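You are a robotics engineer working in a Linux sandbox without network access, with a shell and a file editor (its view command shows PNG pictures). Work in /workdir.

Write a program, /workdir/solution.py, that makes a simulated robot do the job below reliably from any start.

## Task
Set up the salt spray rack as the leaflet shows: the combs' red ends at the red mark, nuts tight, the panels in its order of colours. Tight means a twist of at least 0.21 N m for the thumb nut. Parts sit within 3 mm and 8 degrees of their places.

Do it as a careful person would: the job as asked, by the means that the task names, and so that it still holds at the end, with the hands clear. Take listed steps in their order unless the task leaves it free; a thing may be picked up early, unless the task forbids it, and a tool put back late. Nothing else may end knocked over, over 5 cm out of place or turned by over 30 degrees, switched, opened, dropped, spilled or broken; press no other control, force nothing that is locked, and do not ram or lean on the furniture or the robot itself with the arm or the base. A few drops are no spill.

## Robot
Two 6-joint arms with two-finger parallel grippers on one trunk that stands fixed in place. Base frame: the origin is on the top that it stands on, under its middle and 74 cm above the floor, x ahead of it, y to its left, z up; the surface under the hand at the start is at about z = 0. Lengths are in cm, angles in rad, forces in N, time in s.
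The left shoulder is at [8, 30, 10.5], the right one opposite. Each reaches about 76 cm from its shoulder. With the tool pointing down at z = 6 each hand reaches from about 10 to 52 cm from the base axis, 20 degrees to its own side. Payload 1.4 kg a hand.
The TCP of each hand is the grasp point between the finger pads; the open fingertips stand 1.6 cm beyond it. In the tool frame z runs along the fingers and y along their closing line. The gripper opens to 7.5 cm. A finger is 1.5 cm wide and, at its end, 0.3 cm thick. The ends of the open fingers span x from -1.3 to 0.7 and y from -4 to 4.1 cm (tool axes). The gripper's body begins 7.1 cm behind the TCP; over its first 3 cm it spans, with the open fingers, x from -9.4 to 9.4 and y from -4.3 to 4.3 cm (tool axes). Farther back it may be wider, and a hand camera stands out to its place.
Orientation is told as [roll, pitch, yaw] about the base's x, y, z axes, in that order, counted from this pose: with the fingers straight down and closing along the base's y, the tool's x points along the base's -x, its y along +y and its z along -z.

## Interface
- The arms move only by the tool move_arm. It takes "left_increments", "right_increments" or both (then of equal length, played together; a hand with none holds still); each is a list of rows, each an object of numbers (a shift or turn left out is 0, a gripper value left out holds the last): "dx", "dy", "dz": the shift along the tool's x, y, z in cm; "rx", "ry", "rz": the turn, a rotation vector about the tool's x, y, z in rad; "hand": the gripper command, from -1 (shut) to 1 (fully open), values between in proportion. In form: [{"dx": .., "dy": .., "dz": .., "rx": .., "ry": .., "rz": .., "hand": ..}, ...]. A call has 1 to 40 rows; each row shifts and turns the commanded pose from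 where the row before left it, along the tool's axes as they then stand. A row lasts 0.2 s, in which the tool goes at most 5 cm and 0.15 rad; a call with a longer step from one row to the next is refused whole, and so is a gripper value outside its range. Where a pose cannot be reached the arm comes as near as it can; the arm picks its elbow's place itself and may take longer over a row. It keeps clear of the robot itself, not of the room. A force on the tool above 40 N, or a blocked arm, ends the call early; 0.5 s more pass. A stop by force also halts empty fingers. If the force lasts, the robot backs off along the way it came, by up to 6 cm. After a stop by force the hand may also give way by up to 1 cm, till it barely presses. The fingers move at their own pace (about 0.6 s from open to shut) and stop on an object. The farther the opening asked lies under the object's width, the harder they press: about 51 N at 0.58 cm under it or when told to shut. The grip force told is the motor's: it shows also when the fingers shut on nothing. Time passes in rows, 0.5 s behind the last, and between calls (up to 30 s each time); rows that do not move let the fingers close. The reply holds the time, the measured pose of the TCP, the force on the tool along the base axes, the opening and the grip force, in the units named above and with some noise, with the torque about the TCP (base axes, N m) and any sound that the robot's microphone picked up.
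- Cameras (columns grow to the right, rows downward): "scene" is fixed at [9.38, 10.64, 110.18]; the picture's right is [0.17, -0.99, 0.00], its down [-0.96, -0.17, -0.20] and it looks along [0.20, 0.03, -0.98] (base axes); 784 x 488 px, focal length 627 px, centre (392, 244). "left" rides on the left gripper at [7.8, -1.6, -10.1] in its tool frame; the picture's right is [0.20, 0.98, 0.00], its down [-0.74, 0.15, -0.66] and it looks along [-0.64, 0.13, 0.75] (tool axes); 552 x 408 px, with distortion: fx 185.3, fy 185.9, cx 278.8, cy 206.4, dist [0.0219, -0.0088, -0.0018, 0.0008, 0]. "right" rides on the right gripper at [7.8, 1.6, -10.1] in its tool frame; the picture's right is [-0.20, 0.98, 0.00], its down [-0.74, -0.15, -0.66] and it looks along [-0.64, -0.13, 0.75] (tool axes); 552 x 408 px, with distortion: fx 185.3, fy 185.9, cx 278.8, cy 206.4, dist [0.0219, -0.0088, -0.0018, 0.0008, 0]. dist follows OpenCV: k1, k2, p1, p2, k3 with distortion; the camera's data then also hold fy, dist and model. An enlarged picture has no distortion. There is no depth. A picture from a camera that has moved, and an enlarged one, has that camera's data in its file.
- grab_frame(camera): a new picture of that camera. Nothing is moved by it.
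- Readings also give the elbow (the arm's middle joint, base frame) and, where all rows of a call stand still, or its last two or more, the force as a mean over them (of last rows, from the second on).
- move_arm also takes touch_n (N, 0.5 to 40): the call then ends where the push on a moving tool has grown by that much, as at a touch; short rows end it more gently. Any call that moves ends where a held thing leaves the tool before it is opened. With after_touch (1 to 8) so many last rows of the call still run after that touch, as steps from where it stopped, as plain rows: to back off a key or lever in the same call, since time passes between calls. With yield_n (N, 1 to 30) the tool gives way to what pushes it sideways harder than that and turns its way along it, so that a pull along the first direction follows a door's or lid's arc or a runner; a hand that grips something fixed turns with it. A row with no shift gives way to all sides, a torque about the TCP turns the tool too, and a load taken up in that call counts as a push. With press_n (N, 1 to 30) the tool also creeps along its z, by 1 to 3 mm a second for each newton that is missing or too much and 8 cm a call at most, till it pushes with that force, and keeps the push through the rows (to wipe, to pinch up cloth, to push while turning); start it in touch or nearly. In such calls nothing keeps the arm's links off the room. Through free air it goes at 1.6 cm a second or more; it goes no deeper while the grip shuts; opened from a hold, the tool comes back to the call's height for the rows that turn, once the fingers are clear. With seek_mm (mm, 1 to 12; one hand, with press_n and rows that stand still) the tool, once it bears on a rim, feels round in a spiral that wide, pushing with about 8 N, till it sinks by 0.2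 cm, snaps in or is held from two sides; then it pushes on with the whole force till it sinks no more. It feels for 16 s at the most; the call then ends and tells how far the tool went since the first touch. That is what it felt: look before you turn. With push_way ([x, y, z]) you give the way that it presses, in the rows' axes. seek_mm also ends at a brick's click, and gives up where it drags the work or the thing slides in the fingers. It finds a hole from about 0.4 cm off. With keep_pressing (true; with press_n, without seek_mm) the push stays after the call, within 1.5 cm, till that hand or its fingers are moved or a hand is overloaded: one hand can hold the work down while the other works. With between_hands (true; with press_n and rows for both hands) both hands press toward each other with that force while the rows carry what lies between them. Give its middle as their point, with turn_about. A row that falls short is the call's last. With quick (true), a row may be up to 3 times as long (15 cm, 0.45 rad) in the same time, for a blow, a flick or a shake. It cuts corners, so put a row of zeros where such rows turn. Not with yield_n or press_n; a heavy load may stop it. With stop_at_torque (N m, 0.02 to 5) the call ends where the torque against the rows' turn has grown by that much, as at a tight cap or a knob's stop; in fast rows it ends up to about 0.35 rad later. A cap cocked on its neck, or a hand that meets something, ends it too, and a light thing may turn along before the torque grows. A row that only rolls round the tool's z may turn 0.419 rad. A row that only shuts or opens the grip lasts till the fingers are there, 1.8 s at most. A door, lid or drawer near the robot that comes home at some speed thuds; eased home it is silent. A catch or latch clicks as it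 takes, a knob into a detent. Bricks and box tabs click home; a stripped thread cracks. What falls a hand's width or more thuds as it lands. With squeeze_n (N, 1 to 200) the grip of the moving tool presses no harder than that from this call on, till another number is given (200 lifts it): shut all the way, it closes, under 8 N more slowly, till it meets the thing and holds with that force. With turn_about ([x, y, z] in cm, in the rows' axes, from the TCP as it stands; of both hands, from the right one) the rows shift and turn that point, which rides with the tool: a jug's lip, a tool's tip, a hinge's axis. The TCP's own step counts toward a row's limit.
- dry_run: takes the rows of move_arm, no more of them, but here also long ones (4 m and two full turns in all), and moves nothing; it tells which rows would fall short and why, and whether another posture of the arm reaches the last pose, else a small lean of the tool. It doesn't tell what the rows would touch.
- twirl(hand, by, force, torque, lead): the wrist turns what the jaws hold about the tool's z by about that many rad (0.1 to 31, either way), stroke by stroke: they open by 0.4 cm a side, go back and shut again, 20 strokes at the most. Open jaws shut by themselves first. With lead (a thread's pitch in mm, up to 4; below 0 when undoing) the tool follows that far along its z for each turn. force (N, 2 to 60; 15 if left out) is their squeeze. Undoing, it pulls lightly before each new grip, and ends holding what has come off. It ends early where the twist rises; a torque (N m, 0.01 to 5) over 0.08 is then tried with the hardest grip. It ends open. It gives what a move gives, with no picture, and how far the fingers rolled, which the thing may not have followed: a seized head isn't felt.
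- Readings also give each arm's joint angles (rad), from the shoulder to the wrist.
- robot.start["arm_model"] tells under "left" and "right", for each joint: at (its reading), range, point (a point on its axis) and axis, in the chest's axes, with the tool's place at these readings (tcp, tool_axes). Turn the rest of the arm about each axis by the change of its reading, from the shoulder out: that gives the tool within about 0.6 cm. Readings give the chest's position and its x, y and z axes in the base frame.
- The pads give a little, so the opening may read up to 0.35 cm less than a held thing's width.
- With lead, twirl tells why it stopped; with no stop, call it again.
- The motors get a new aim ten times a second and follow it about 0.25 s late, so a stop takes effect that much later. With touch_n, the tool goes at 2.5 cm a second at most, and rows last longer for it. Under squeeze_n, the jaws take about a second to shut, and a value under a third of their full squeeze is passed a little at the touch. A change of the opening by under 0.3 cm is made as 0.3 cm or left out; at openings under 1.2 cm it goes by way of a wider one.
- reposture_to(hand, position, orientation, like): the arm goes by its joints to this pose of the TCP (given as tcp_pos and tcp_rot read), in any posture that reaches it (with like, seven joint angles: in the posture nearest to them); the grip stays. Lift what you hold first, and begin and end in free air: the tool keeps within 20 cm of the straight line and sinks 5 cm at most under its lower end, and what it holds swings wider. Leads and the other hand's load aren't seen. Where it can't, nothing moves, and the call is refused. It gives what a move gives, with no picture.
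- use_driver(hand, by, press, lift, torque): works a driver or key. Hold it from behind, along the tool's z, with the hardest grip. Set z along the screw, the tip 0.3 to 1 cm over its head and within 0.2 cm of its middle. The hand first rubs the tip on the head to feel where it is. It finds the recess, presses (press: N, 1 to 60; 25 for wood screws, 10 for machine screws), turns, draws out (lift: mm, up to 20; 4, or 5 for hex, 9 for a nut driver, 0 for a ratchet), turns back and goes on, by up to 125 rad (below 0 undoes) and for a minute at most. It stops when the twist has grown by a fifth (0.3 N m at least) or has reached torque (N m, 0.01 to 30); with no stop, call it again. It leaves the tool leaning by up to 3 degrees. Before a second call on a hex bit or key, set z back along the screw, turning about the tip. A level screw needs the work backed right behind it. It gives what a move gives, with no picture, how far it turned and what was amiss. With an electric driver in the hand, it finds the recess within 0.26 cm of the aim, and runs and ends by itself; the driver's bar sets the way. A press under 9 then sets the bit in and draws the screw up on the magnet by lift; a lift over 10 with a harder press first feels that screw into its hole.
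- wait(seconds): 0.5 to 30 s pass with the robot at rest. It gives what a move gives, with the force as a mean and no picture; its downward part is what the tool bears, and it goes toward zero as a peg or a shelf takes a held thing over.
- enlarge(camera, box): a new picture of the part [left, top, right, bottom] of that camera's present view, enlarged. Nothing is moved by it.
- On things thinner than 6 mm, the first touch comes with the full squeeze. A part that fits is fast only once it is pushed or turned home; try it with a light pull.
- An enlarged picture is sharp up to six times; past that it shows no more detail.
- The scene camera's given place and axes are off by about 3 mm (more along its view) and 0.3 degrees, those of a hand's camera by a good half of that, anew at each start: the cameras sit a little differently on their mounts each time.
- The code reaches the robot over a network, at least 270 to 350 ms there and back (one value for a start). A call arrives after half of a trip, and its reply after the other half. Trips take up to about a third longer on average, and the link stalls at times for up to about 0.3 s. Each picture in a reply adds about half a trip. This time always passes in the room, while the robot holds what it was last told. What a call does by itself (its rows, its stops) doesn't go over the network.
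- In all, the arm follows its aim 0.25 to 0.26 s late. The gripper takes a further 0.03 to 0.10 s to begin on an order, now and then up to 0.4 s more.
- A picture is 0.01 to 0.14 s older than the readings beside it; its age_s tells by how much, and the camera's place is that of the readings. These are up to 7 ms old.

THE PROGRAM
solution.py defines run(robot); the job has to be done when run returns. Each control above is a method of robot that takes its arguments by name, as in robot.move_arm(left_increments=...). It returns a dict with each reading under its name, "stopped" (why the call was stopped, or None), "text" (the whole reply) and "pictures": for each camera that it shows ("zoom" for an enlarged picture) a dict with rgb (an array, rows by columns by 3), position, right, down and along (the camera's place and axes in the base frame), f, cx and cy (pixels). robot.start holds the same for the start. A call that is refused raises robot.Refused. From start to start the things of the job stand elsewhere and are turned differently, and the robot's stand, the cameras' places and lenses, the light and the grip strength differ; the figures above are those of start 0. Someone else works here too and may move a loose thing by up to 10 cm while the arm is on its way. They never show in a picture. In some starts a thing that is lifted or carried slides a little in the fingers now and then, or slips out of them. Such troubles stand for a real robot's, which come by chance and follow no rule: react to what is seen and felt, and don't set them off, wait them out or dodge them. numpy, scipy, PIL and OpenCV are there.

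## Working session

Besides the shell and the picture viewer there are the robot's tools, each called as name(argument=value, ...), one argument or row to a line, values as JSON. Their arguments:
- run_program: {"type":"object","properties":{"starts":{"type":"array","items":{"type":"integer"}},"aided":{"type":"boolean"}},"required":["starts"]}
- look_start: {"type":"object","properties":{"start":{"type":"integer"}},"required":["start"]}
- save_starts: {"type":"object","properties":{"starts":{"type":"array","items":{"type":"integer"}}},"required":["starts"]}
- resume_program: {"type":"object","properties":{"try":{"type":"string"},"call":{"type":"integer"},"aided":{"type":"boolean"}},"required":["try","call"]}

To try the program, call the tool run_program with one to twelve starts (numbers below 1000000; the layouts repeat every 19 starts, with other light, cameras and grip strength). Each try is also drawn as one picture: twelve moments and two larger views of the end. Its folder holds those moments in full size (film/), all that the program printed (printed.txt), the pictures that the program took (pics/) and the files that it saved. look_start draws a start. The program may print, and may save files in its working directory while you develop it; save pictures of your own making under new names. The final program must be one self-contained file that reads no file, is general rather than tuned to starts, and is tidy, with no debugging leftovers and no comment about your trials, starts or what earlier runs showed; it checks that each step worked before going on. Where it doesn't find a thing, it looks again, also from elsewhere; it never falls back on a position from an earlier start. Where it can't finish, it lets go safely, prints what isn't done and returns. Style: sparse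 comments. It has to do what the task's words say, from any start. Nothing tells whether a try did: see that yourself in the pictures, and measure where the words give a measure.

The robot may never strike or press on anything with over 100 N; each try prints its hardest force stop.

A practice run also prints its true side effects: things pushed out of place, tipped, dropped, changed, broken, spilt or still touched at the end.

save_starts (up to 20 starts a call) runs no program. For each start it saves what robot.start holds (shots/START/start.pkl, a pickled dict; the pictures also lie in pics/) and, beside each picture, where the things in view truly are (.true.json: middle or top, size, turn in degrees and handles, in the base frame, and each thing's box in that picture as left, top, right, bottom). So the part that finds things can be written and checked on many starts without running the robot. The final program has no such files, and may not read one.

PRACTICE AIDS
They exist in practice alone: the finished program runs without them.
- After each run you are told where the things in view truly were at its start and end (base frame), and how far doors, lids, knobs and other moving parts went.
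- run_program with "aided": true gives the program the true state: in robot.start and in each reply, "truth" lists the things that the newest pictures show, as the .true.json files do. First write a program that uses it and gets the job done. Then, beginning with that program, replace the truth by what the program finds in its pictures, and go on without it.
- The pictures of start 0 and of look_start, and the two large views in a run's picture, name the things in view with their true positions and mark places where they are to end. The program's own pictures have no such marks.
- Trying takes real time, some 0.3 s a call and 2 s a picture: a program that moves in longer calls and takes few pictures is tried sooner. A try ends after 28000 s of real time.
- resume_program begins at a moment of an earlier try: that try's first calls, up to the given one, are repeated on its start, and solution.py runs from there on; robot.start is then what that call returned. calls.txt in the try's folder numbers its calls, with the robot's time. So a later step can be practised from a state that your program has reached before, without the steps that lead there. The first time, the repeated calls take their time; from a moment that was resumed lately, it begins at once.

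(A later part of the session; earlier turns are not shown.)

```bash
cd /workdir; cat src/p7_job.py
```

```text
# ---------------------------------------------------------------- the job

COLOURS = {"red": (0.6, 0, -1.1), "blue": (-0.3, 0.38, -1.0), "green": (-0.55, -0.3, -0.75),
           "gold": (0.1, -0.45, -0.7), "silver": (-0.1, -0.02, -0.7), "black": (-0.05, -0.03, -1.35)}

THREAD, PITCH, TIGHT = 0.7, 0.125, 0.35
NUT_GRIP, NUT_OPENING, NUT_STEP = 2.45, 3.7, 0.13
SUNK = {CYLINDER: 0.33, FUNNEL: 0.3, NUT: 0.35}


def name_colours(tints):
    """Gives six tints one name each, or None if that is in doubt."""
    if tints[:, 3].min() < 40:
        return None
    cost = (((tints[:, None, :3] / tints[:, None, 3:] - np.array(list(COLOURS.values()))) * [1, 1, 0.5]) ** 2).sum(2)
    orders = np.array(list(itertools.permutations(range(6))))
    totals = cost[np.arange(6), orders].sum(1)
    best, second = np.argsort(totals)[:2]
    return [list(COLOURS)[i] for i in orders[best]] if totals[second] - totals[best] > 0.06 else None


def around(point, radius):
    return point + box(-radius, radius, -radius, radius, -0.5 * radius, 0.5 * radius)


def moved(shape, A, B):
    corners = np.vstack(shape.corners)
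    return norm(apply(A, corners) - apply(B, corners), axis=1).max()


class Job:
    def __init__(self, robot):
        self.robot, self.world = robot, World(robot)
        self.arms, self.base = self.world.arms, self.world.base
        self.placed, self.order, self.turning = {}, None, None

    # ------------------------------------------------------------ moving

    def travel(self, arm, q):
        for _ in range(4):
            arm.resync()
            room = Room(self.world, arm)
            try:
                arm.follow(room.paced(room.route(arm.q, q)))
            except Barred:
                continue
            if np.abs(arm.q - q).max() < 2.5 * DEG:
                return
        raise Trouble(f"the {arm.name} arm does not get there")

    def glide(self, arm, poses, step=0.8, learn=False):
        """Moves the tool along straight lines through some poses."""
        arm.resync()
        rows, last = [], arm.true_tool()
        for pose in poses:
            d = untwist(inv(last) @ pose)
            count = int(max(norm(d[:3]), 12 * norm(d[3:])) / step) + 1
            rows += [blend(last, pose, t) for t in np.arange(1, count + 1) / count]
            last = pose
        Q, room = arm.reach(np.array(rows))
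        if room[-1] < -0.03:
            raise Trouble(f"out of reach of the {arm.name} arm")
        arm.follow(np.clip(Q, LOW, HIGH), learn)

    def stand_off(self, arm, pose, distances):
        """Goes to the first of the poses at these distances that is in reach and clear."""
        Q, room = arm.reach(np.array([pose(d) for d in distances]))
        clear = Room(self.world, arm).clearance(Q, 1.0)
        good = np.flatnonzero((room > 0.01) & (clear >= clear[-1] - 0.05))
        if not len(good):
            raise Trouble(f"out of reach of the {arm.name} arm")
        self.travel(arm, Q[good[0]])
        return distances[good[0]]

    def park(self, arm):
        if np.abs(arm.q - REST).max() > 0.06:
            self.travel(arm, REST)

    # ------------------------------------------------------------ looking

    def look(self, camera, points=None, things=None, handled=None):
        picture = self.world.shoot(camera, points)
        seen = self.world.review(picture, things, handled)
        if things is None:
            if not self.world.surveyed:
                self.world.measure_table(picture)
            self.world.search_all(picture)
        return seen

    def viewpoint(self, point):
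        """An empty arm and joint angles from which its camera sees a point well."""
        options = []
        for arm in self.arms:
            if not arm.held:
                Q = RNG.uniform([-1.7, -0.9, -0.8, -1.3, -0.7, -1.8], [1.7, 0.9, 1.0, -0.15, 0.7, 1.8], (8000, 6))
                T = arm.true_tool(Q)
                Y = apply(inv(T @ arm.camera.local), point[None])[:, 0]
                U, rise = arm.camera.lens.pixels(Y), unit((T @ arm.camera.local)[:, :3, 3] - point)[:, 2]
                good = (Y[:, 2] > 10) & (np.abs(U - [276, 105]) < [150, 60]).all(1) & (T[:, 2, 3] > 14)
                cost = np.abs(norm(Y, axis=1) - 24) + 15 * np.abs(rise - 0.8) + RNG.uniform(0, 12, len(Q))
                best = np.flatnonzero(good)[np.argsort(cost[good])[:30]]
                if len(best):
                    options += [(cost[i], arm, Q[i]) for i in best[Room(self.world, arm).clearance(Q[best]) > 3]]
        for _, arm, q in sorted(options, key=first):
            pose = arm.true_tool(q) @ arm.camera.local
            if not self.world.cover(arm.camera, pose=pose).hides(apply(inv(pose), point[None] + 3 * UP))[0]:
                return arm, q
        return min(options, key=first)[1:] if options else None

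    def look_at(self, point, radius):
        choice = self.viewpoint(point)
        if choice is None:
            return self.look(self.world.cameras["scene"], around(point, 2 * radius))
        arm, q = choice
        if not self.world.other(arm).held:
            self.park(self.world.other(arm))
        if not arm.held:
            arm.open(OPEN)
        self.travel(arm, q)
        seen = self.look(arm.camera)
        return {**seen, **{t: s for t, s in self.look(arm.camera, around(point, radius)).items() if s is not None}}

    def look_round(self, wanted, tries):
        """Looks from here and there, most of all where little has been seen, till these things are found."""
        world = self.world
        for _ in range(tries):
            unsure = [t for t in wanted if t.known and t.sightings < 2]
            if unsure:
                self.look_at(unsure[0].pose[:3, 3], 10)
            elif all(t.known for t in wanted):
                return
            else:
                odds = world.interest ** 2 * world.over_table(world.cells)
                self.look_at(world.cells[RNG.choice(len(odds), p=odds / odds.sum())], 12)

    def survey(self):
        world, scene = self.world, self.world.cameras["scene"]
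        for arm in self.arms:
            arm.resync()
            arm.follow([arm.q + [0, -0.15, -0.1, 0, 0, 0], REST])
        self.look(scene)
        for y in np.linspace(world.table[0] + 25, world.table[1] - 25, 3):
            self.look(scene, box(5, 58, y - 20, y + 20, 0, 5))
        for arm in self.arms:
            for swing in (-0.85, 0, 0.85):
                q = REST + [swing * arm.side, 0, 0, 0, 0, 0]
                if Room(world, arm).clearance(q)[0] > 2 and (swing <= 0 or abs(world.table[arm.side > 0]) > 60):
                    self.travel(arm, q)
                    self.look(arm.camera)
            self.park(arm)
        self.look_round(world.things, 14)
        world.surveyed = True

    def colour_order(self):
        """Reads the leaflet's row of panels from the red end, and names the panels."""
        world, panels = self.world, self.world.all(PANEL)
        for _ in range(8):
            order, names = name_colours(world.leaflet.tints), name_colours(np.array([p.tints[0] for p in panels]))
            if order and names:
                for panel, name in zip(panels, names):
                    panel.colour = name
                self.order = [panels[names.index(colour)] for colour in order]
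                return
            self.look_round([world.leaflet, world.block], 10)
            thing, point = (world.block, 6 * UP) if order else (world.leaflet, LEAFLET.patches[3][0])
            if thing.known:
                self.look_at(apply(thing.pose, point[None])[0], 10)
        raise Trouble("the colours cannot be told")

    # ------------------------------------------------------------ taking

    def grasp(self, thing, way):
        world, arm, handling = self.world, way.arm, HANDLING[thing.shape]
        approach, planned = handling.twins[way.twin] @ handling.approaches[way.family], thing.pose

        def goal(back):
            return thing.pose @ approach @ shift(z=-back)

        def check(seen):
            if True not in seen and thing.known and not isinstance(thing.parent, Arm):
                world.doubt(thing)
            if True not in seen or not thing.known or moved(thing.shape, planned, thing.pose) > 1.3:
                raise Trouble(f"the {thing} is not where it was")

        def close_look():
            return self.look(arm.camera, around(goal(-1)[:3, 3], 3.5), [thing], thing.parent and thing).get(thing)

        def settle(back):
            return arm.settle(arm.reach(goal(back))[0], shift(z=0.8), np.array([0.12, 0.09, 0.12, 0.02, 0.03, 0.02]), 4)

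        arm.open(way.opening)
        back = self.stand_off(arm, goal, (7, 5, BACK))
        check([self.look(arm.camera).get(thing), thing.known and close_look()])
        above = goal(BACK)
        try:
            tight = way.opening - handling.spans[way.family] < 1.5
            self.glide(arm, [goal(back - 0.7), goal(2.5 if tight else 1.5)], learn=True)
            check([close_look() is not False])
            if tight:
                settle(2.5)
            self.glide(arm, [goal(0)], 0.5)
            if settle(0) > 4:
                raise Trouble(f"the fingers do not get round the {thing}")
            arm.shut(handling.squeeze)
            if abs(arm.width + 0.1 - handling.widths[way.family]) > 0.45:
                raise Trouble(f"the fingers missed the {thing}")
        except Trouble:
            arm.open(way.opening)
            if (inv(above) @ arm.true_tool())[2, 3] > 0.5:
                self.glide(arm, [above])
            raise
        slip = untwist(inv(goal(0)) @ arm.true_tool()) * [1, 0, 1, 0, 1, 0]
        G, thing.last, thing.home = handling.grips[way.family], thing.pose, (thing.parent, thing.local)
        A = adjoint(G @ shift(z=0.8))
        world.put(thing, arm, inv(G @ twist(slip)), A @ spread([0.15, 0.03, 0.15], [1, 2, 1]) @ A.T)
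        arm.held, arm.family = thing, way.family

    def find_again(self, arm, thing):
        """Seeks a part around its supposed place, with ever more leeway."""
        frame = np.vstack([around(corner, 2) for corner in apply(thing.pose, np.vstack(thing.shape.corners))])
        return any(self.world.observe(self.world.shoot(arm.camera, points), thing, LEEWAYS) for points in (frame, None))

    def check_hold(self, arm):
        if not self.find_again(arm, arm.held):
            raise Trouble(f"the {arm.held} is not seen in the hand")

    def pick(self, thing, way):
        self.park(self.world.other(way.arm))
        lift = lift_of(thing)
        self.grasp(thing, way)
        self.glide(way.arm, [shift(*lift) @ way.arm.true_tool()], 0.6)
        self.check_hold(way.arm)

    def let_go(self, arm, thing):
        """Opens as wide as there is room for, and draws back."""
        arm.held = None
        poses = arm.true_tool() @ shift(z=-np.array([0, 1, 2, BACK]))
        room, Q = Room(self.world, arm, without=thing), arm.reach(poses)[0]
        width = min(arm.width, HANDLING[thing.shape].widths.max()) + 0.1
        gaps = [gap for gap in (2.8, 2.0, 1.2) if room.clearance(Q, 1.0, width + gap).min() > 0.35]
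        arm.open(width + max(gaps, default=LET_GO))
        self.glide(arm, poses[-1:])

    def hand_over(self, thing, pose, way):
        giver = thing.parent
        self.park(way.arm)
        self.travel(giver, giver.reach(pose)[0])
        self.check_hold(giver)
        self.world.passing = True
        try:
            self.grasp(thing, way)
            self.let_go(giver, thing)
            self.check_hold(way.arm)
        finally:
            self.park(giver if way.arm.held else way.arm)
            self.world.passing = False

    # ------------------------------------------------------------ setting down

    def offset(self, thing, place):
        """A part's pose in its place's frame, turned to the nearest pose that looks the same."""
        M = inv(frame_of(place)) @ thing.pose
        if thing.shape.round:
            return M @ rz(-np.arctan2(M[1, 0] - M[0, 1], M[0, 0] + M[1, 1]))
        return max(M @ np.array(thing.shape.twins), key=np.trace)

    def heights(self, thing, place):
        """How far the corners of a part's underside are above where they belong."""
        return (apply(self.offset(thing, place), thing.shape.feet) - thing.shape.feet)[:, 2]

    def seated(self, thing, place, within=0.25):
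        M = self.offset(thing, place)
        if thing.shape is FUNNEL:
            return norm((M @ shift(z=4))[:3, 3] - 4 * UP) < within + 0.25 and norm(untwist(M)[3:]) < 5 * DEG
        return (norm(M[:2, 3]) < within + (0 if thing.shape is PANEL else 0.15) and norm(untwist(M)[3:]) < 6 * DEG
                and abs(self.heights(thing, place).max()) < within + 0.3 * (M[2, 3] < 0))

    def inside(self, thing, place):
        """Whether a part's underside has passed the rim of its seat."""
        heights = self.heights(thing, place)
        return heights.max() < place.depth - SUNK.get(thing.shape, 0.17) or heights.min() < 0.05

    def watch(self, arm, thing, place, width=1.0):
        """Close looks at a part and its seat."""
        things = [place.parent, *self.world.children(place.parent), *([thing] if thing.parent is arm else [])]
        F = frame_of(place) @ shift(z=place.depth)
        spots = {COMB: [(-11, 0, 1, 5), (11, 0, 1, 5)], PANEL: [(0, 0, 1.5, 5)], FUNNEL: [(0, 0, 1.5, 5)]}
        frames = [around(apply(F, np.array([s[:3]]))[0], width * s[3]) for s in spots.get(thing.shape, [(0, 0, 0, 4.5)])]
        if thing.shape is CYLINDER:
            frames = [np.vstack([*frames, apply(thing.pose, circle(2.2, 10.5))])]
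        if thing.shape is COMB:
            self.look(self.world.cameras["scene"], np.vstack(frames), things)
        seen = [self.look(arm.camera, frame, things, thing) for frame in frames]
        return any(s.get(thing) for s in seen)

    def steer(self, arm, thing, place, goal, looks):
        """Corrects the arm, and looks again while that takes much, till the part in hand is at its goal."""
        tolerance = HANDLING[thing.shape].tolerance
        for _ in range(max(looks, 1)):
            if looks and not self.watch(arm, thing, place):
                self.check_hold(arm)
            if looks and self.inside(thing, place) and norm(self.offset(thing, place)[:2, 3]) < 0.25:
                return
            frame = inv(goal()) @ frame_of(place) @ shift(z=(inv(frame_of(place)) @ goal() @ thing.local)[2, 3])
            error = np.abs(untwist(inv(arm.true_tool() @ frame) @ goal() @ frame) / tolerance).max()
            arm.settle(arm.reach(goal())[0], frame, 0.8 * tolerance)
            if error < 2.5:
                return

    def bring(self, arm, thing, place, twin):
        """Carries a part to just above its seat; returns the tool's pose for any height of the part."""
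        def goal(height):
            return frame_of(place) @ shift(z=height) @ twin @ inv(thing.local)

        self.park(self.world.other(arm))
        planned = frame_of(place)
        above = self.stand_off(arm, goal, place.depth + np.array([4, 2.5, 1.2]))
< truncated lines 320-375 >
...mera judges distance worst, but the height is known."""
        before = self.world.snapshot()
        self.world.loosen(thing, spread(0.1, 0.3))
        self.watch(arm, thing, place)
        sight = unit((thing.pose - arm.camera.pose)[:3, 3]) @ frame_of(place)[:3, :3]
        high = self.heights(thing, place).mean() - place.depth
        high = np.clip(high, -0.2, 0.2) * (high > -0.5)
        miss = self.offset(thing, place)[:2, 3] - sight[:2] * high / min(sight[2], -0.6)
        self.world.restore(before)
        return miss

    def push_home(self, arm, thing, place, goal):
        """Goes down step by step as long as the part follows; True if it ends in its seat."""
        slides = thing.shape is PANEL
        across = shift(*frame_of(place)[:3, :2] @ (np.clip(self.offset(thing, place)[:2, 3], -0.1, 0.1) * [1, not slides]))
        lowest = 0.4 if slides else -0.3
        for step in itertools.count(0.9, 0.4):
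            height = self.offset(thing, place)[2, 3]
            self.glide(arm, [across @ goal(max(height - step, lowest))], 0.3)
            if height - step < lowest or self.offset(thing, place)[2, 3] > height - 0.25:
                break
        if slides:
            return self.line_up(arm, thing, place, lambda height: across @ goal(height))
        for further in (0.7, 0):
            self.world.loosen(thing, self.world.slack(thing, 0.3))
            arm.travel += 0.1
            self.watch(arm, thing, place)
            if self.seated(thing, place, 0.6 if thing.shape is BAR else 0.25):
                return True
            if further:
                self.glide(arm, [across @ goal(max(self.offset(thing, place)[2, 3] - 1.2, -further))], 0.3)
        return False

    def line_up(self, arm, panel, slot, goal):
        """Slides a panel to the middle of its slot, just off the bottom, and lets it down till it bears."""
        self.watch(arm, panel, slot)
        level = max(self.offset(panel, slot)[2, 3] + 0.1, 0.35)
        if level > 1.8:
            return False
        for attempt in range(5):
            if abs(self.offset(panel, slot)[1, 3]) < 0.07 + 0.02 * attempt:
                break
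            arm.settle(arm.reach(goal(level))[0], panel.local, np.array([0.2, 0.05, 0.15, DEG, 2 * DEG, 2 * DEG]), 5)
            self.watch(arm, panel, slot)
        while (height := self.offset(panel, slot)[2, 3]) > -0.05:
            arm.follow([arm.q + arm.lowering(arm.q, panel.local[None, :3, 3], min(height + 0.2, 0.45))], learn=False)
            if self.offset(panel, slot)[2, 3] > height - 0.2:
                break
        return True

    def insert(self, thing, place, twin):
        arm = thing.parent
        goal = self.bring(arm, thing, place, twin)
        try:
            self.enter(arm, thing, place, goal)
        except Trouble:
            self.draw_out(arm, thing, place, 1.2)
            raise
        self.leave(arm, thing, place)

    def draw_out(self, arm, thing, place, clear):
        rise = place.depth + clear - self.offset(thing, place)[2, 3]
        self.glide(arm, [shift(*frame_of(place)[:3, 2] * rise) @ arm.true_tool()], 0.4)

    def leave(self, arm, thing, place):
        world = self.world
        arm.relax()
        world.attach(thing, place.parent)
        if thing.shape is PANEL:
            lean = 2.8 * DEG * (place.parent is self.base)  # it leans on by the play of its slot
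            pose = place.pose @ shift(-lean, self.offset(thing, place)[1, 3]) @ ry(lean)
            world.put(thing, place.parent, pose, spread([0.05, 0.08, 0.04], [0.3, 0.7, 0.4]))
        else:
            fall = 0.06 + abs(self.offset(thing, place)[2, 3]) * (thing.shape is not NUT)
            world.loosen(thing, spread([0.06, 0.06, fall], {COMB: 0.2, FUNNEL: 3}.get(thing.shape, 2)))
        thing.home = (place.parent, thing.local)
        if thing.shape is NUT:
            arm.held, self.turning = None, (arm, thing)
            return
        self.let_go(arm, thing)
        if not self.watch(arm, thing, place) and not self.find_again(arm, thing):
            world.forget(thing)
            raise Trouble(f"the {thing} is not seen in its place")

    # ------------------------------------------------------------ nuts

    def sweep(self, arm, nut, place):
        """The turns about the stud, in clockwise order, through which the hand is clear down to the last stroke."""
        angles = np.arange(0, 2 * np.pi, NUT_STEP)
        Q, room = arm.reach(frame_of(place) @ shift(z=NUT_GRIP - THREAD) @ rz(angles) @ DOWN)
        clear = Room(self.world, arm, without=nut, partner=REST).clearance(Q, 1.0, NUT_OPENING)
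        order = np.argsort(-Q[:, 5])
        good = ((room > 0.04) & (clear > 0.02))[order]
        runs = [run for run in np.split(np.arange(len(order)), np.flatnonzero(np.diff(good)) + 1) if good[run[0]]]
        return angles[order[max(runs, key=len)]] if runs else []

    def twist_on(self, arm, Q, friction):
        """One stroke, in small steps wherever the nut resists; returns the twist and how far it turned."""
        start, rest, twists, easy = arm.q, list(Q[1:]), [0.0], True
        while rest and np.mean(twists[-2:]) < TIGHT:
            try:
                arm.follow(rest if easy else rest[:1], learn=False, **(dict(stop_at_torque=0.15) if easy else {}))
                rest = [] if easy else rest[1:]
            except Stopped:
                if arm.width < 2 or not easy:
                    raise
                rest = [q for q in rest[1:] if q[5] < arm.q[5] - 0.5 * NUT_STEP]
            twists.append(arm.torque[2] - friction)
            easy = not easy and max(twists[-2:]) < 0.07
        return np.mean(twists[-2:]), start[5] - arm.q[5]

    def free_nut(self):
        if self.turning:
            self.let_go(*self.turning)
            self.turning = None

    def tighten(self, nut, place):
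        def grips(angles, lower=0.0):
            return frame_of(place) @ shift(z=self.offset(nut, place)[2, 3] + NUT_GRIP - lower) @ rz(angles) @ DOWN

        def near(arm):
            return self.turning == (arm, nut)

        arm, angles = max(((a, self.sweep(a, nut, place)) for a in self.arms), key=lambda s: len(s[1]) + 15 * near(s[0]) * (len(s[1]) > 6))
        if len(angles) < 4:
            raise Trouble("there is no room to turn the nut")
        if not near(arm) or np.abs(arm.reach(grips(angles))[0] - arm.q).max(1).min() > 0.15:
            self.free_nut()
        arm.open(NUT_OPENING)
        if not self.turning:
            self.park(self.world.other(arm))
            self.stand_off(arm, lambda back: grips(angles[-1], -back), (BACK, 2.0))
            self.look(arm.camera)
            self.watch(arm, nut, place)
            self.glide(arm, [grips(angles[-1])], 0.5)
        total, frictions, self.turning = 0.0, [0.12], (arm, nut)
        for stroke in itertools.count():
            arm.resync()
            Q = arm.reach(grips(angles, -0.1))[0]
            arm.follow(Q[max(np.abs(Q - arm.q).max(1).argmin(), 1)::-1], learn=False)
            frictions.append(-arm.torque[2])
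            if stroke % 3 == 0:
                self.world.loosen(nut, spread([0.02, 0.02, 0.1], 0.3))
                self.watch(arm, nut, place)
            arm.settle(arm.reach(grips(angles[0]))[0], shift(z=1.3), np.array([0.15, 0.2, 0.15, 0.03, 0.03, 0.1]), 4)
            arm.shut(200)
            if abs(arm.width - 2.7) > 0.3:
                raise Trouble("the fingers missed the nut")
            caught = self.offset(nut, place)[2, 3] < -0.3 and total < 45
            twist, turned = self.twist_on(arm, arm.reach(grips(angles, 0 if caught else 0.15))[0], max(np.median(frictions), 0.1))
            total += turned
            nut.local = shift(z=-min(turned * PITCH / (2 * np.pi), max(self.offset(nut, place)[2, 3] + THREAD, 0))) @ nut.local
            arm.relax(NUT_OPENING)
            if twist >= TIGHT or total > 70:
                break
        self.free_nut()
        self.world.loosen(nut, spread([0.02, 0.02, 0.15], 0.3))
        self.watch(arm, nut, place)
        if twist < TIGHT or self.offset(nut, place)[2, 3] > 0.3 - THREAD:
            raise Trouble("the nut is not tight on its bar")

    # ------------------------------------------------------------ the steps

    def sits(self, thing, place):
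        if not thing.known or isinstance(thing.parent, Arm):
            return False
        if thing.shape is NUT:
            return norm(self.offset(thing, place)[:2, 3]) < 0.4 and -1 < self.offset(thing, place)[2, 3] < 0.4
        return self.seated(thing, place, 0.22 if thing.shape is PANEL else 0.3)

    def advance(self, parts, place, chance):
        """Makes the next move that brings one of some equal parts nearer to a place."""
        self.free_nut()
        self.look_round([self.base], 10)
        if not any(t.known for t in parts):
            self.look_round(parts, 10)
        if not self.base.known or not any(t.known for t in parts):
            raise Trouble(f"the base or a {parts[0]} is not found")
        thing, plan = next_move(self.world, parts, place, list(self.placed), chance)
        if not plan:
            raise Trouble(f"no way to bring the {thing} to its place")
        self.carry_out(thing, plan)

    def carry_out(self, thing, plan):
        _, way, (where, how) = plan
        if not isinstance(thing.parent, Arm):
            self.pick(thing, way)
        elif isinstance(how, Way):
            self.hand_over(thing, where, how)
        elif where.parent:
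            self.insert(thing, where, how)
        else:
            self.set_down(thing, where, how)

    def put_aside(self):
        for arm in self.arms:
            if arm.held and (plan := Planner(self.world, arm.held, 0.5).aside(arm.held.last[:3, 3])):
                self.carry_out(arm.held, plan)

    def deliver(self, parts, place):
        troubles = 0
        for move in range(30):
            try:
                for thing in parts:
                    if self.sits(thing, place):
                        if thing.shape is NUT:
                            self.tighten(thing, place)
                        self.placed[thing] = place
                        return
                if troubles > 2:
                    troubles = 0
                    self.put_aside()
                self.advance(parts, place, 0.2 + 0.3 * max(move - 1, 0))
            except Trouble as trouble:
                print("trying anew:", trouble)
                self.recover()
                troubles = troubles + 1 if any(arm.held for arm in self.arms) else 0
        raise Trouble(f"a {parts[0]} could not be put in its place")

    def recover(self):
        """Finds out what the hands still hold, and looks for what is lost."""
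        for _ in range(3):
            try:
                self.free_nut()
                for arm in self.arms:
                    thing = arm.held
                    if thing and thing.parent is not arm:
                        self.let_go(arm, thing)
                    elif thing and not self.holds(arm):
                        print(f"the {thing} has left the hand")
                        self.seek_fallen(arm, thing)
                if not all(t.known for t in self.world.things):
                    self.look(self.world.cameras["scene"])
                    self.look_round([t for t in self.world.things if t.last is not None], 3)
                return
            except Trouble as trouble:
                print("trying anew:", trouble)

    def seek_fallen(self, arm, thing):
        """Looks first in the slot or socket that the part came from, then on the table."""
        world, fell, (parent, local) = self.world, thing.pose, thing.home
        arm.held = None
        if isinstance(parent, Thing) and parent.known and norm((parent.pose @ local - fell)[:3, 3]) < 9:
            world.put(thing, parent, local, spread(0.1, 1.5))
            if self.find_again(arm, thing):
                return
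        world.put(thing, None, fell, spread(1, 1))
        world.forget(thing)
        self.look(arm.camera)

    def holds(self, arm):
        arm.play([arm.command])
        return arm.width > max(HANDLING[arm.held.shape].widths[arm.family] - 0.6, 0.04)

    def fit_all(self, shape):
        for pose in SEATS[shape]:
            if not any(np.allclose(p.pose, pose) for p in self.placed.values()):
                self.deliver([t for t in self.world.all(shape) if t not in self.placed], Place(self.base, pose, HANDLING[shape].depth))

    def fit_panels(self):
        """Fills the slots from the far end, but leaves for later a panel that is hard to get at."""
        while waiting := [(p, Slot(self.world, x)) for p, x in zip(self.order, SLOTS) if p not in self.placed]:
            options = []
            for panel, slot in waiting[::-1]:
                plan = panel.known and self.base.known and Planner(self.world, panel, 0.2).plan(slot)
                options.append((plan[0] if plan else np.inf, panel, slot))
                if options[-1][0] < 6:
                    break
            _, panel, slot = min(options, key=first)
            self.deliver([panel], slot)

    def inspect(self):
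        """Looks at the rack from here and there, and strikes off the parts that do not sit well."""
        for x in (-6, 6):
            self.look_at(apply(self.base.pose, np.array([[x, -1, 5]]))[0], 12)
        for thing, place in list(self.placed.items()):
            if thing.shape in (PANEL, FUNNEL) and not self.sits(thing, place):
                print(f"the {thing} does not sit well")
                del self.placed[thing]

    def missing(self):
        return [t for t in self.world.things if t.shape in HANDLING and not (t in self.placed and self.sits(t, self.placed[t]))]

    def persist(self, step):
        for _ in range(3):
            try:
                return step()
            except Trouble as trouble:
                print("trying anew:", trouble)
                self.recover()

    def work(self):
        if not self.world.surveyed:
            self.persist(self.survey)
        if not self.order:
            self.persist(self.colour_order)
        if not self.order:
            raise Trouble("the order of the panels is not known")
        for _ in range(3):
            for shape in (COMB, BAR, NUT):
                self.fit_all(shape)
            self.fit_panels()
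            for shape in (CYLINDER, FUNNEL):
                self.fit_all(shape)
            self.persist(self.inspect)
            if all(t in self.placed for t in self.missing()):
                return

    def stand_down(self):
        self.put_aside()
        for arm in self.arms:
            self.park(arm)


def run(robot):
    job = Job(robot)
    try:
        job.work()
    except (Trouble, robot.Refused, np.linalg.LinAlgError) as trouble:
        print("giving up:", trouble)
    job.persist(job.stand_down)
    print("not done: " + ", ".join(map(str, job.missing())) if job.missing() else "the rack is set up")
```

```bash
cd /workdir; sed -n 318,378p src/p7_job.py; cat src/p6_grips.py
```

```text
        planned = frame_of(place)
        above = self.stand_off(arm, goal, place.depth + np.array([4, 2.5, 1.2]))
        seen = self.look(arm.camera)
        if not seen.get(thing):
            self.check_hold(arm)
        if place.parent:
            if not place.parent.known or seen.get(place.parent) is False or moved(thing.shape, planned, frame_of(place)) > 1.3:
                raise Trouble(f"the {place.parent} is not where it was")
            if any(self.sits(t, place) for t in self.world.all(thing.shape)):
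                raise Trouble(f"the place of the {thing} is taken")
            self.watch(arm, thing, place, 1 if thing.shape is COMB else 1.8)
        self.glide(arm, [goal(above - 0.5), goal(place.depth + 0.55)], 0.6, learn=True)
        return goal

    def set_down(self, thing, place, twin):
        arm, world = thing.parent, self.world
        self.glide(arm, [self.bring(arm, thing, place, twin)(-0.15)], 0.3)
        pose = shift(z=-place.pose[2, 3]) @ place.pose @ twin
        pose[:2, 3] = thing.pose[:2, 3]
        world.put(thing, None, pose, world.on_table(thing.shape, pose, 0.3, 2))
        arm.relax()
        self.let_go(arm, thing)
        self.look(arm.camera)

    def enter(self, arm, thing, place, goal):
        """Feels for the seat's mouth, aims anew by where the part is seen to touch, and pushes it home."""
        aim, yaw, drifts, pushes = np.zeros(2), 0.0, [], []

        def hover():
            F = frame_of(place)
            q = arm.reach(F @ shift(*aim) @ rz(yaw) @ inv(F) @ goal(place.depth))[0]
            return arm.true_tool(q - arm.lowering(q, apply(thing.local, thing.shape.feet), 0.3))

        for attempt in range(7 if thing.shape is COMB else 12):
            self.steer(arm, thing, place, hover, 4 * (attempt % 4 == 0 or attempt - 1 in pushes))
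            start, aimed = arm.q, aim + ((thing.pose - hover() @ thing.local)[:3, 3] @ frame_of(place)[:3, :2])
            if not self.inside(thing, place):
                drop = self.offset(thing, place)[2, 3] - place.depth + 0.45 + SUNK.get(thing.shape, 0.17)
                arm.follow([start + arm.lowering(start, apply(thing.local, thing.shape.feet).mean(0)[None], drop)], learn=False)
            if thing.shape is COMB and not self.inside(thing, place):
                arm.wiggle(2 * DEG)
            if self.inside(thing, place):
                if self.push_home(arm, thing, place, goal):
                    return
                pushes.append(attempt)
                if len(pushes) > 3:
                    break
            drifts.append(self.touching(arm, thing, place) - aimed)
            scatter = RNG.normal(size=3) * min(0.015 * attempt + 0.03 * len(pushes), 0.1)
            aim, yaw = np.clip(-np.mean(drifts[-3:], 0), -0.4, 0.4) + scatter[:2], scatter[2] / 15
            if attempt in pushes:
                self.draw_out(arm, thing, place, 0.5)
            else:
                arm.follow([start], learn=False)
        raise Trouble(f"the {thing} does not go into its place")

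    def touching(self, arm, thing, place):
        """Where a part rests on its seat's rim. The camera judges distance worst, but the height is known."""
        before = self.world.snapshot()
        self.world.loosen(thing, spread(0.1, 0.3))
        self.watch(arm, thing, place)


# ---------------------------------------------------------------- grips

class Handling:
    """How a part is held and set in: its grips (tool poses in its frame), and how deep and exact its seat is."""

    def __init__(self, shape, squeeze, depth, tolerance, relays):
        self.shape, self.squeeze, self.depth = shape, squeeze, depth
        self.tolerance = np.array(tolerance) * np.repeat([1, DEG], 3)
        self.relays = np.array([shape.rests[i] for i in relays])
        self.twins = rz(np.arange(0, 360, 15) * DEG) if shape.round else np.array(shape.twins)
        self.rows = []

    def add(self, frame, width, pitches, beyond, cost=0.0, per_pitch=0.3, final=180, skews=(0,)):
        """Grips that close along the frame's y, with its origin so far beyond the TCP.

        Those pitched by more than final cannot set the part in; skewed fingers turn it as they shut."""
        hand = arm_balls(0, min(width + 1.0, OPEN))
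        hand = hand[hand[:, 4] == 6]
        for pitch, flip in itertools.product(pitches, (0,) if self.shape.round else (0, np.pi)):
            G = ry(pitch * DEG) @ rz(flip) @ DOWN @ shift(z=-beyond)
            X = apply(frame @ G, hand[:, :3])
            if min(((X @ S[:, :3].T + S[:, 3]).max(1) - hand[:, 3]).min() for S in self.shape.solids) > 0.1:
                self.rows += [(frame @ G, frame @ rz(skew * DEG) @ G, width, width + abs(skew) / 25,
                               cost + per_pitch * abs(pitch) / 30 + abs(skew) / 7, 0 if abs(pitch) <= final else np.inf)
                              for skew in skews]
        self.grips, self.approaches, self.widths, self.spans, self.costs, self.final = map(np.array, zip(*self.rows))


def make_handling():
    comb = Handling(COMB, 200, 0.5, (0.07, 0.05, 0.12, 1.5, 0.4, 0.15), [0])
    for x in (-9, -6, -3, -1.5, 0, 1.5, 3, 6, 9):
        comb.add(shift(x, 0, 2.05), 1.2, range(-40, 41, 10), 0.7, 0.04 * x * x, 0.5, final=180 if abs(x) < 7 else -1)
    for x, k in itertools.product((-7, -3, 3, 7), (-1, 1)):
        comb.add(shift(x, 0, 1.6) @ rx(k * np.pi / 2), 3.2, range(-30, 31, 15), 1.35, 2 + 0.04 * x * x, final=-1)
    bar = Handling(BAR, 200, 2.5, (0.07, 0.07, 0.15, 1.2, 1.2, 1.5), [0])
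    for y, pitch, (beyond, cost) in itertools.product((-2.6, -1.5, -0.75, 0, 0.75, 1.5, 2.6), range(-40, 41, 10), ((1.37, 0), (1.6, 0.6))):
        bar.add(shift(y=y) @ rz(np.pi / 2), 2.0, [pitch], beyond + 0.55 * abs(np.tan(pitch * DEG)), cost + 0.3 * abs(y), 0.6,
                skews=(0,) if cost or abs(y) == 0.75 else (-25, 0, 25))
    for y in (-2, 0, 2):
        bar.add(shift(y=y) @ ry(np.pi / 2) @ rz(np.pi / 2), 1.0, range(-45, 46, 15), 1.2, 2, final=-1)
    nut = Handling(NUT, 200, 0.8, (0.05, 0.05, 0.12, 1.0, 1.0, 4), [0, 1, 2])
    nut.add(shift(z=1.1), 2.8, range(-180, 180, 15), 1.1, 0, 0.5, final=0)
    nut.add(shift(z=0.8) @ rx(np.pi / 2), 1.6, (0,), 1.0, 2, final=-1)
    cylinder = Handling(CYLINDER, 25, 0.55, (0.06, 0.06, 0.12, 1.0, 1.0, 4), [0])
    for z, cost in ((8.4, 0), (7, 0.2), (5.5, 0.5), (3, 1)):
        cylinder.add(shift(z=z), 2.9, range(-130, 131, 10), 0.3, cost, 0.2)
    funnel = Handling(FUNNEL, 15, 4.4, (0.2, 0.2, 0.25, 1.2, 1.2, 4), [1, 2])
    funnel.add(shift(z=7.4), 5.8, range(-180, 180, 5), 0.5, 0, 0.2)
    funnel.add(shift(z=1.8), 0.8, [k * p for k in (-1, 1) for p in range(80, 181, 20)], 0.9, 1, 0, final=-1)
    panel = Handling(PANEL, 200, 2.55, (0.06, 0.1, 0.15, 0.8, 1.0, 0.7), [])
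    for y, z, cost in ((0, 8.7, 0), (1.1, 8.7, 0.1), (2.2, 8.7, 0.3), (2.8, 7.8, 1), (2.2, 7, 0.6), (2.2, 5, 1), (2.2, 2.5, 2)):
        for k in (-1, 1) if y else (1,):
            pitches = [p for p in range(-176, 180, 8) if np.sin(p * DEG) * -k * y / 3.5 + np.cos(p * DEG) * (z - 5) / 5 > 0.3]
            panel.add(shift(0, k * y, z) @ rz(np.pi / 2), 0.2, pitches, 0.7, cost, 0.2)
    panel.add(shift(z=9), 7.0, range(-50, 51, 10), 0.7, 14, 0.2)
    return {h.shape: h for h in (comb, bar, nut, cylinder, funnel, panel)}


HANDLING = make_handling()
BACK, LET_GO = 3.5, 0.6
Place = namedtuple("Place", "parent pose depth")
Way = namedtuple("Way", "cost arm family twin opening")


class Slot:
    """A panel's place, in line with the slots of both combs as these sit in their grooves."""

    def __init__(self, world, x):
        self.parent, self.depth, self.combs, self.x = world.base, HANDLING[PANEL].depth, world.all(COMB), x

    @property
    def pose(self):
        a, b = (np.clip(c.local[0, 3], -0.15, 0.15) for c in sorted(self.combs, key=lambda c: -c.local[1, 3]))
        return shift(self.x + (a + b) / 2, STUD_Y, PLATE + 0.8) @ rz((b - a) / (GROOVES[0] - GROOVES[1])) @ ry(LEAN)


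def frame_of(place):
    return place.parent.pose @ place.pose if place.parent else place.pose


def lift_for(place):
    return (place.depth + 1.2) * frame_of(place)[:3, 2] if place.parent else 3 * UP


def lift_of(thing):
    """The shift that takes a thing clear of where it lies."""
    if isinstance(thing.parent, Thing):
        return (HANDLING[thing.shape].depth + 1.2) * thing.pose[:3, 2] * np.sign(thing.pose[2, 2])
    return 3 * UP


def strain(arm, T, lift):
    """Joint angles at, behind and above tool poses, and a cost for nearness to limits and for a low camera."""
    q, room = arm.reach(np.stack([T, T @ shift(z=-BACK), shift(*lift) @ T]))
    room, height = room.min(0), T[..., 2, :3] @ arm.camera.local[:3, 3]
    return q, np.where(room > 0.03, 1.2 * ramp(room, 0.3, 0.03) + 1.5 * ramp(height, 8, 0), np.inf)


def first(items):
    return items[0]


class Planner:
    """Finds the next move that brings a part toward its place: directly, by way of a rest or from hand to hand.

    A plan is its cost, the first grip and what is then to be done with the part."""

    def __init__(self, world, thing, chance):
        self.world, self.thing, self.chance = world, thing, chance
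        self.handling = HANDLING[thing.shape]
        self.grips = self.handling.grips.copy()
        self.holder = thing.parent if isinstance(thing.parent, Arm) else None
        if self.holder:
            self.grips[self.holder.family] = inv(thing.local)
        self.rooms = {arm: Room(world, arm, without=thing, partner=REST) for arm in world.arms}

    def ways(self, arm, pose, grips, spans, costs, lift, gaps, limit):
        """For each grip the cheapest way to use it on the part at a pose; costs only rank the grips."""
        families = np.flatnonzero(np.isfinite(costs))
        q, cost = strain(arm, (pose @ self.handling.twins)[:, None] @ grips[families], lift)
        rank = (cost + costs[families] - 0.4 * RNG.gumbel(size=cost.shape)).ravel()
        j, i = np.unravel_index(np.argsort(rank)[:min(limit, np.isfinite(rank).sum())], cost.shape)
        found = {}
        for gap, extra in gaps if len(i) else ():
            opening = np.minimum(spans[families[i]] + gap, OPEN)
            clear = np.min([self.rooms[arm].clearance(Q[j, i], 1.5, opening) for Q in q], 0)
            clear += 0.2 * (arm is self.holder) * (families[i] == arm.family)
            tight = 2 * ramp(clear, 1.0, 0.1) + 2 * ramp(self.rooms[arm].own_gap(q[0][j, i], opening), 2.0, 0.2)
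            total = cost[j, i] + extra + tight + self.chance * RNG.uniform(size=len(i))
            for k in np.flatnonzero(clear > 0.08):
                way = Way(total[k], arm, families[i[k]], j[k], opening[k])
                found[way.family] = min(way, found.get(way.family, way), key=first)
        return found

    def taking(self, arm, pose, costs, lift, limit):
        return self.ways(arm, pose, self.handling.approaches, self.handling.spans, costs, lift, ((2.0, 0), (1.1, 0.8)), limit)

    def leaving(self, arm, pose, costs, lift, limit):
        return self.ways(arm, pose, self.grips, self.handling.widths, costs, lift, ((LET_GO, 0),), limit)

    def costs(self, ways):
        costs = self.handling.costs + np.inf
        costs[list(ways)] = [w.cost + self.handling.costs[w.family] for w in ways.values()]
        return costs

    def starts(self, arm, costs, limit):
        if self.holder:
            return {arm.family: Way(0.0, arm, arm.family, 0, 0)} if arm is self.holder else {}
        return self.taking(arm, self.thing.pose, costs, lift_of(self.thing), limit)

    def plan(self, place):
        arms, h = self.world.arms, self.handling
        target, lift, options = frame_of(place), lift_for(place), [(np.inf, None, None)]
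        for limit in (200, 500, 1500):
            ends = {arm: self.leaving(arm, target, h.costs + h.final, lift, limit) for arm in arms}
            if self.holder:
                only = np.where(np.arange(len(h.costs)) == self.holder.family, h.final, np.inf)
                ends[self.holder].update(self.leaving(self.holder, target, only, lift, limit))
            for arm in arms:
                options += [(start.cost + ends[arm][f].cost + h.costs[f], start, (place, h.twins[ends[arm][f].twin]))
                            for f, start in self.starts(arm, self.costs(ends[arm]), limit // 2).items() if f in ends[arm]]
            if min(options, key=first)[0] > 6:
                starts = {arm: self.starts(arm, h.costs, limit) for arm in arms}
                options += self.relays(starts, ends, limit // 6)
                if min(options, key=first)[0] > 14 and self.thing.shape is not NUT:
                    for giver, taker in (arms, arms[::-1]):
                        options += self.handovers(starts[giver], ends[taker], 30 * limit)
            if len(options) > 1:
                return min(options, key=first)
        return None

    def aside(self, point):
        """A plan to put the part down well away from a point; one in hand may have to be let go a little above the table."""
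        starts = {arm: self.starts(arm, self.handling.costs, 400) for arm in self.world.arms}
        for height in (0, 0.5, 1.2) if self.holder else (0,):
            options = [(cost + extra + 8 * ramp(norm(frame_of(place)[:2, 3] - point[:2]), 18, 5), start, (place, rest @ twin))
                       for extra, place, rest in self.stopovers([starts], point, height)
                       for cost, start, twin in self.settings(starts, place, rest, 60)]
            if options:
                return min(options, key=first)
        return None

    def draw(self, ways, size):
        costs = self.costs(ways)
        odds = np.exp(-0.7 * (costs - costs.min()))
        families = RNG.choice(len(costs), size, p=odds / odds.sum())
        return families, costs[families], RNG.integers(len(self.handling.twins), size=size)

    def holders(self):
        """Slots and sockets in which the part can wait, with what that costs."""
        world, shape = self.world, self.thing.shape
        places = []
        if shape is PANEL:
            places = [(4, Slot(world, x)) for x in SLOTS]
            places += [(8, Place(world.block, shift(x, 0, 0.6), 2.0)) for x in BLOCK_SLOTS]
        if shape is FUNNEL:
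            places = [(3, Place(world.all(STAND)[0], shift(x, 0, 1.0), 3.8)) for x in (-4.5, 4.5)]
        taken = [t.pose[:3, 3] for t in world.all(shape) if t.known and not isinstance(t.parent, Arm)]
        return [(cost, place, np.eye(4)) for cost, place in places
                if place.parent.known and all(norm(frame_of(place)[:3, 3] - p) > 2 for p in taken)]

    def stopovers(self, sides, avoid=None, height=0):
        """Places to put the part down that promise to suit the grips of all these sides."""
        h, balls, count = self.handling, self.thing.shape.balls, 700
        if not len(h.relays):
            return self.holders()
        y = np.clip(RNG.normal(size=count) * RNG.choice([10, 35], count), self.world.table[0] + 12, self.world.table[1] - 12)
        spots = shift(RNG.uniform(8, 50, count), y, height) @ rz(RNG.uniform(0, 2 * np.pi, count))
        rests = h.relays[RNG.integers(len(h.relays), size=count)]
        X = apply(spots @ rests, balls[:, :3])
        gap = self.rooms[self.world.arms[0]].gaps(X, balls[:, 3], 3.0)
        free = (gap > 1.5) & (X[..., 0].min(1) > 0) & (np.abs(X[..., 1]).max(1) < 75)
        for point, distance in [(arm.root, 9) for arm in self.world.arms] + [(avoid, 12)] * (avoid is not None):
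            free &= norm(X[..., :2] - point[:2], axis=2).min(1) > distance
        spots, rests, crowding = spots[free], rests[free], ramp(gap[free], 3, 1.5)
        guess = crowding
        for side in sides:
            least = np.full(len(spots), np.inf)
            for arm, ways in side.items():
                if ways and len(spots):
                    families, costs, twins = self.draw(ways, (len(spots), 20))
                    T = (spots @ rests)[:, None] @ h.twins[twins] @ self.grips[families]
                    least = np.minimum(least, (strain(arm, T, 3 * UP)[1] + costs).min(1))
            guess = guess + least
        return self.holders() + [(3 + crowding[k], Place(None, spots[k], 0.0), rests[k])
                                 for k in np.argsort(guess)[:min(8, np.isfinite(guess).sum())]]

    def settings(self, starts, place, rest, limit):
        h = self.handling
        for arm, ways in starts.items():
            costs = self.costs(ways) + (h.final if place.parent else 0)
            for family, way in self.leaving(arm, frame_of(place) @ rest, costs, lift_for(place), limit).items():
                yield way.cost + costs[family], ways[family], h.twins[way.twin]

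    def relays(self, starts, ends, limit):
        for extra, place, rest in self.stopovers([starts, ends]):
            down = min(self.settings(starts, place, rest, limit), key=first, default=None)
            up = [way.cost + self.costs(ways)[family] for arm, ways in ends.items() if down and ways for family, way
                  in self.taking(arm, frame_of(place) @ rest, self.costs(ways), lift_for(place), limit).items()]
            if up:
                yield extra + down[0] + min(up), down[1], (place, rest @ down[2])

    def handovers(self, starts, ends, count):
        if not starts or not ends:
            return
        giver, taker, h = next(iter(starts.values())).arm, next(iter(ends.values())).arm, self.handling
        (a, cost_a, _), (b, cost_b, twins) = self.draw(starts, count), self.draw(ends, count)
        Q = RNG.uniform([0.4, -0.6, -0.8, -1.6, -1.0, -1.7], [1.4, 0.7, 1.0, -0.25, 1.0, 1.7], (count, 6))
        A = giver.true_tool(Q * [-giver.side, 1, 1, 1, 1, 1])
        B = A @ inv(self.grips[a]) @ h.twins[twins] @ h.approaches[b]
        (qa, strain_a), (qb, strain_b) = strain(giver, A, 0 * UP), strain(taker, B, 0 * UP)
        cost = cost_a + cost_b + 0.5 * (strain_a + strain_b) + ramp(A[:, 2, 3], 20, 40)
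        k = RNG.permutation(np.flatnonzero(np.isfinite(cost) & (A[:, 2, 3] > 14) & (h.spans == h.widths)[b]))[:count // 12]
        if not len(k):
            return
        opening = np.minimum(h.widths[b[k]] + 2.0, OPEN)
        give, take, clear = self.rooms[giver], self.rooms[taker], np.full(len(k), 2.0)
        for i, j in ((0, 0), (0, 1), (1, 0)):
            n = np.flatnonzero(clear > 0.5)
            X = give.points(giver.true_frames(qa[i, k[n]]), h.widths[a[k[n]]] + 1.2)
            Y = take.points(taker.true_frames(qb[j, k[n]]), opening[n])
            clear[n] = np.minimum.reduce([clear[n], between(X, give.balls[:, 3], Y, take.balls[:, 3]),
                                          X[..., 2].min(1) - 6, Y[..., 2].min(1) - 6]) if len(n) else 0
        total = 8 + cost[k] + 3 * ramp(clear, 2, 0.5)
        for n in [n for n in np.argsort(total) if clear[n] > 0.5][:8]:
            i, carried = k[n], apply(A[k[n]] @ inv(self.grips[a[k[n]]]), h.shape.balls[:, :3])
            alone = [Room(self.world, arm, self.thing, partner=REST * [0, 3, 1, 1, 1, 1]).clearance(q[:2, i], 2.0).min()
                     for arm, q in ((giver, qa), (taker, qb))]
            if min(*alone, give.gaps(carried[None], h.shape.balls[:, 3], 2.0)[0]) > 1.5:
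                yield total[n], starts[a[i]], (A[i], Way(0.0, taker, b[i], twins[i], opening[n]))


def next_move(world, parts, place, fixed, chance):
    """A thing and a plan for it: the handiest of some equal parts, or else a loose thing that is in the way."""
    held = [arm.held for arm in world.arms if arm.held]
    if held and held[0] not in parts:
        return held[0], Planner(world, held[0], chance).aside(held[0].last[:3, 3])
    parts = held or [t for t in parts if t.known]
    plans = [(thing, plan) for thing in parts if (plan := Planner(world, thing, chance).plan(place))]
    if plans:
        return min(plans, key=lambda p: p[1][0])
    if held:
        return held[0], Planner(world, held[0], chance).aside(held[0].last[:3, 3])
    points = np.array([t.pose[:3, 3] for t in parts] + [frame_of(place)[:3, 3]])
    loose = [(norm(points - t.pose[:3, 3], axis=1).min(), t) for t in world.known()
             if t.shape in HANDLING and t.parent is None and t not in parts + fixed]
    for distance, other in sorted(loose, key=first)[:3]:
        pose, other.local = other.local, None
        helps = distance < 18 and any(Planner(world, thing, chance).plan(place) for thing in parts)
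        other.local = pose
        if helps and (plan := Planner(world, other, chance).aside(pose[:3, 3])):
            return other, plan
    return parts[0], Planner(world, parts[0], chance).aside(parts[0].pose[:3, 3])
```

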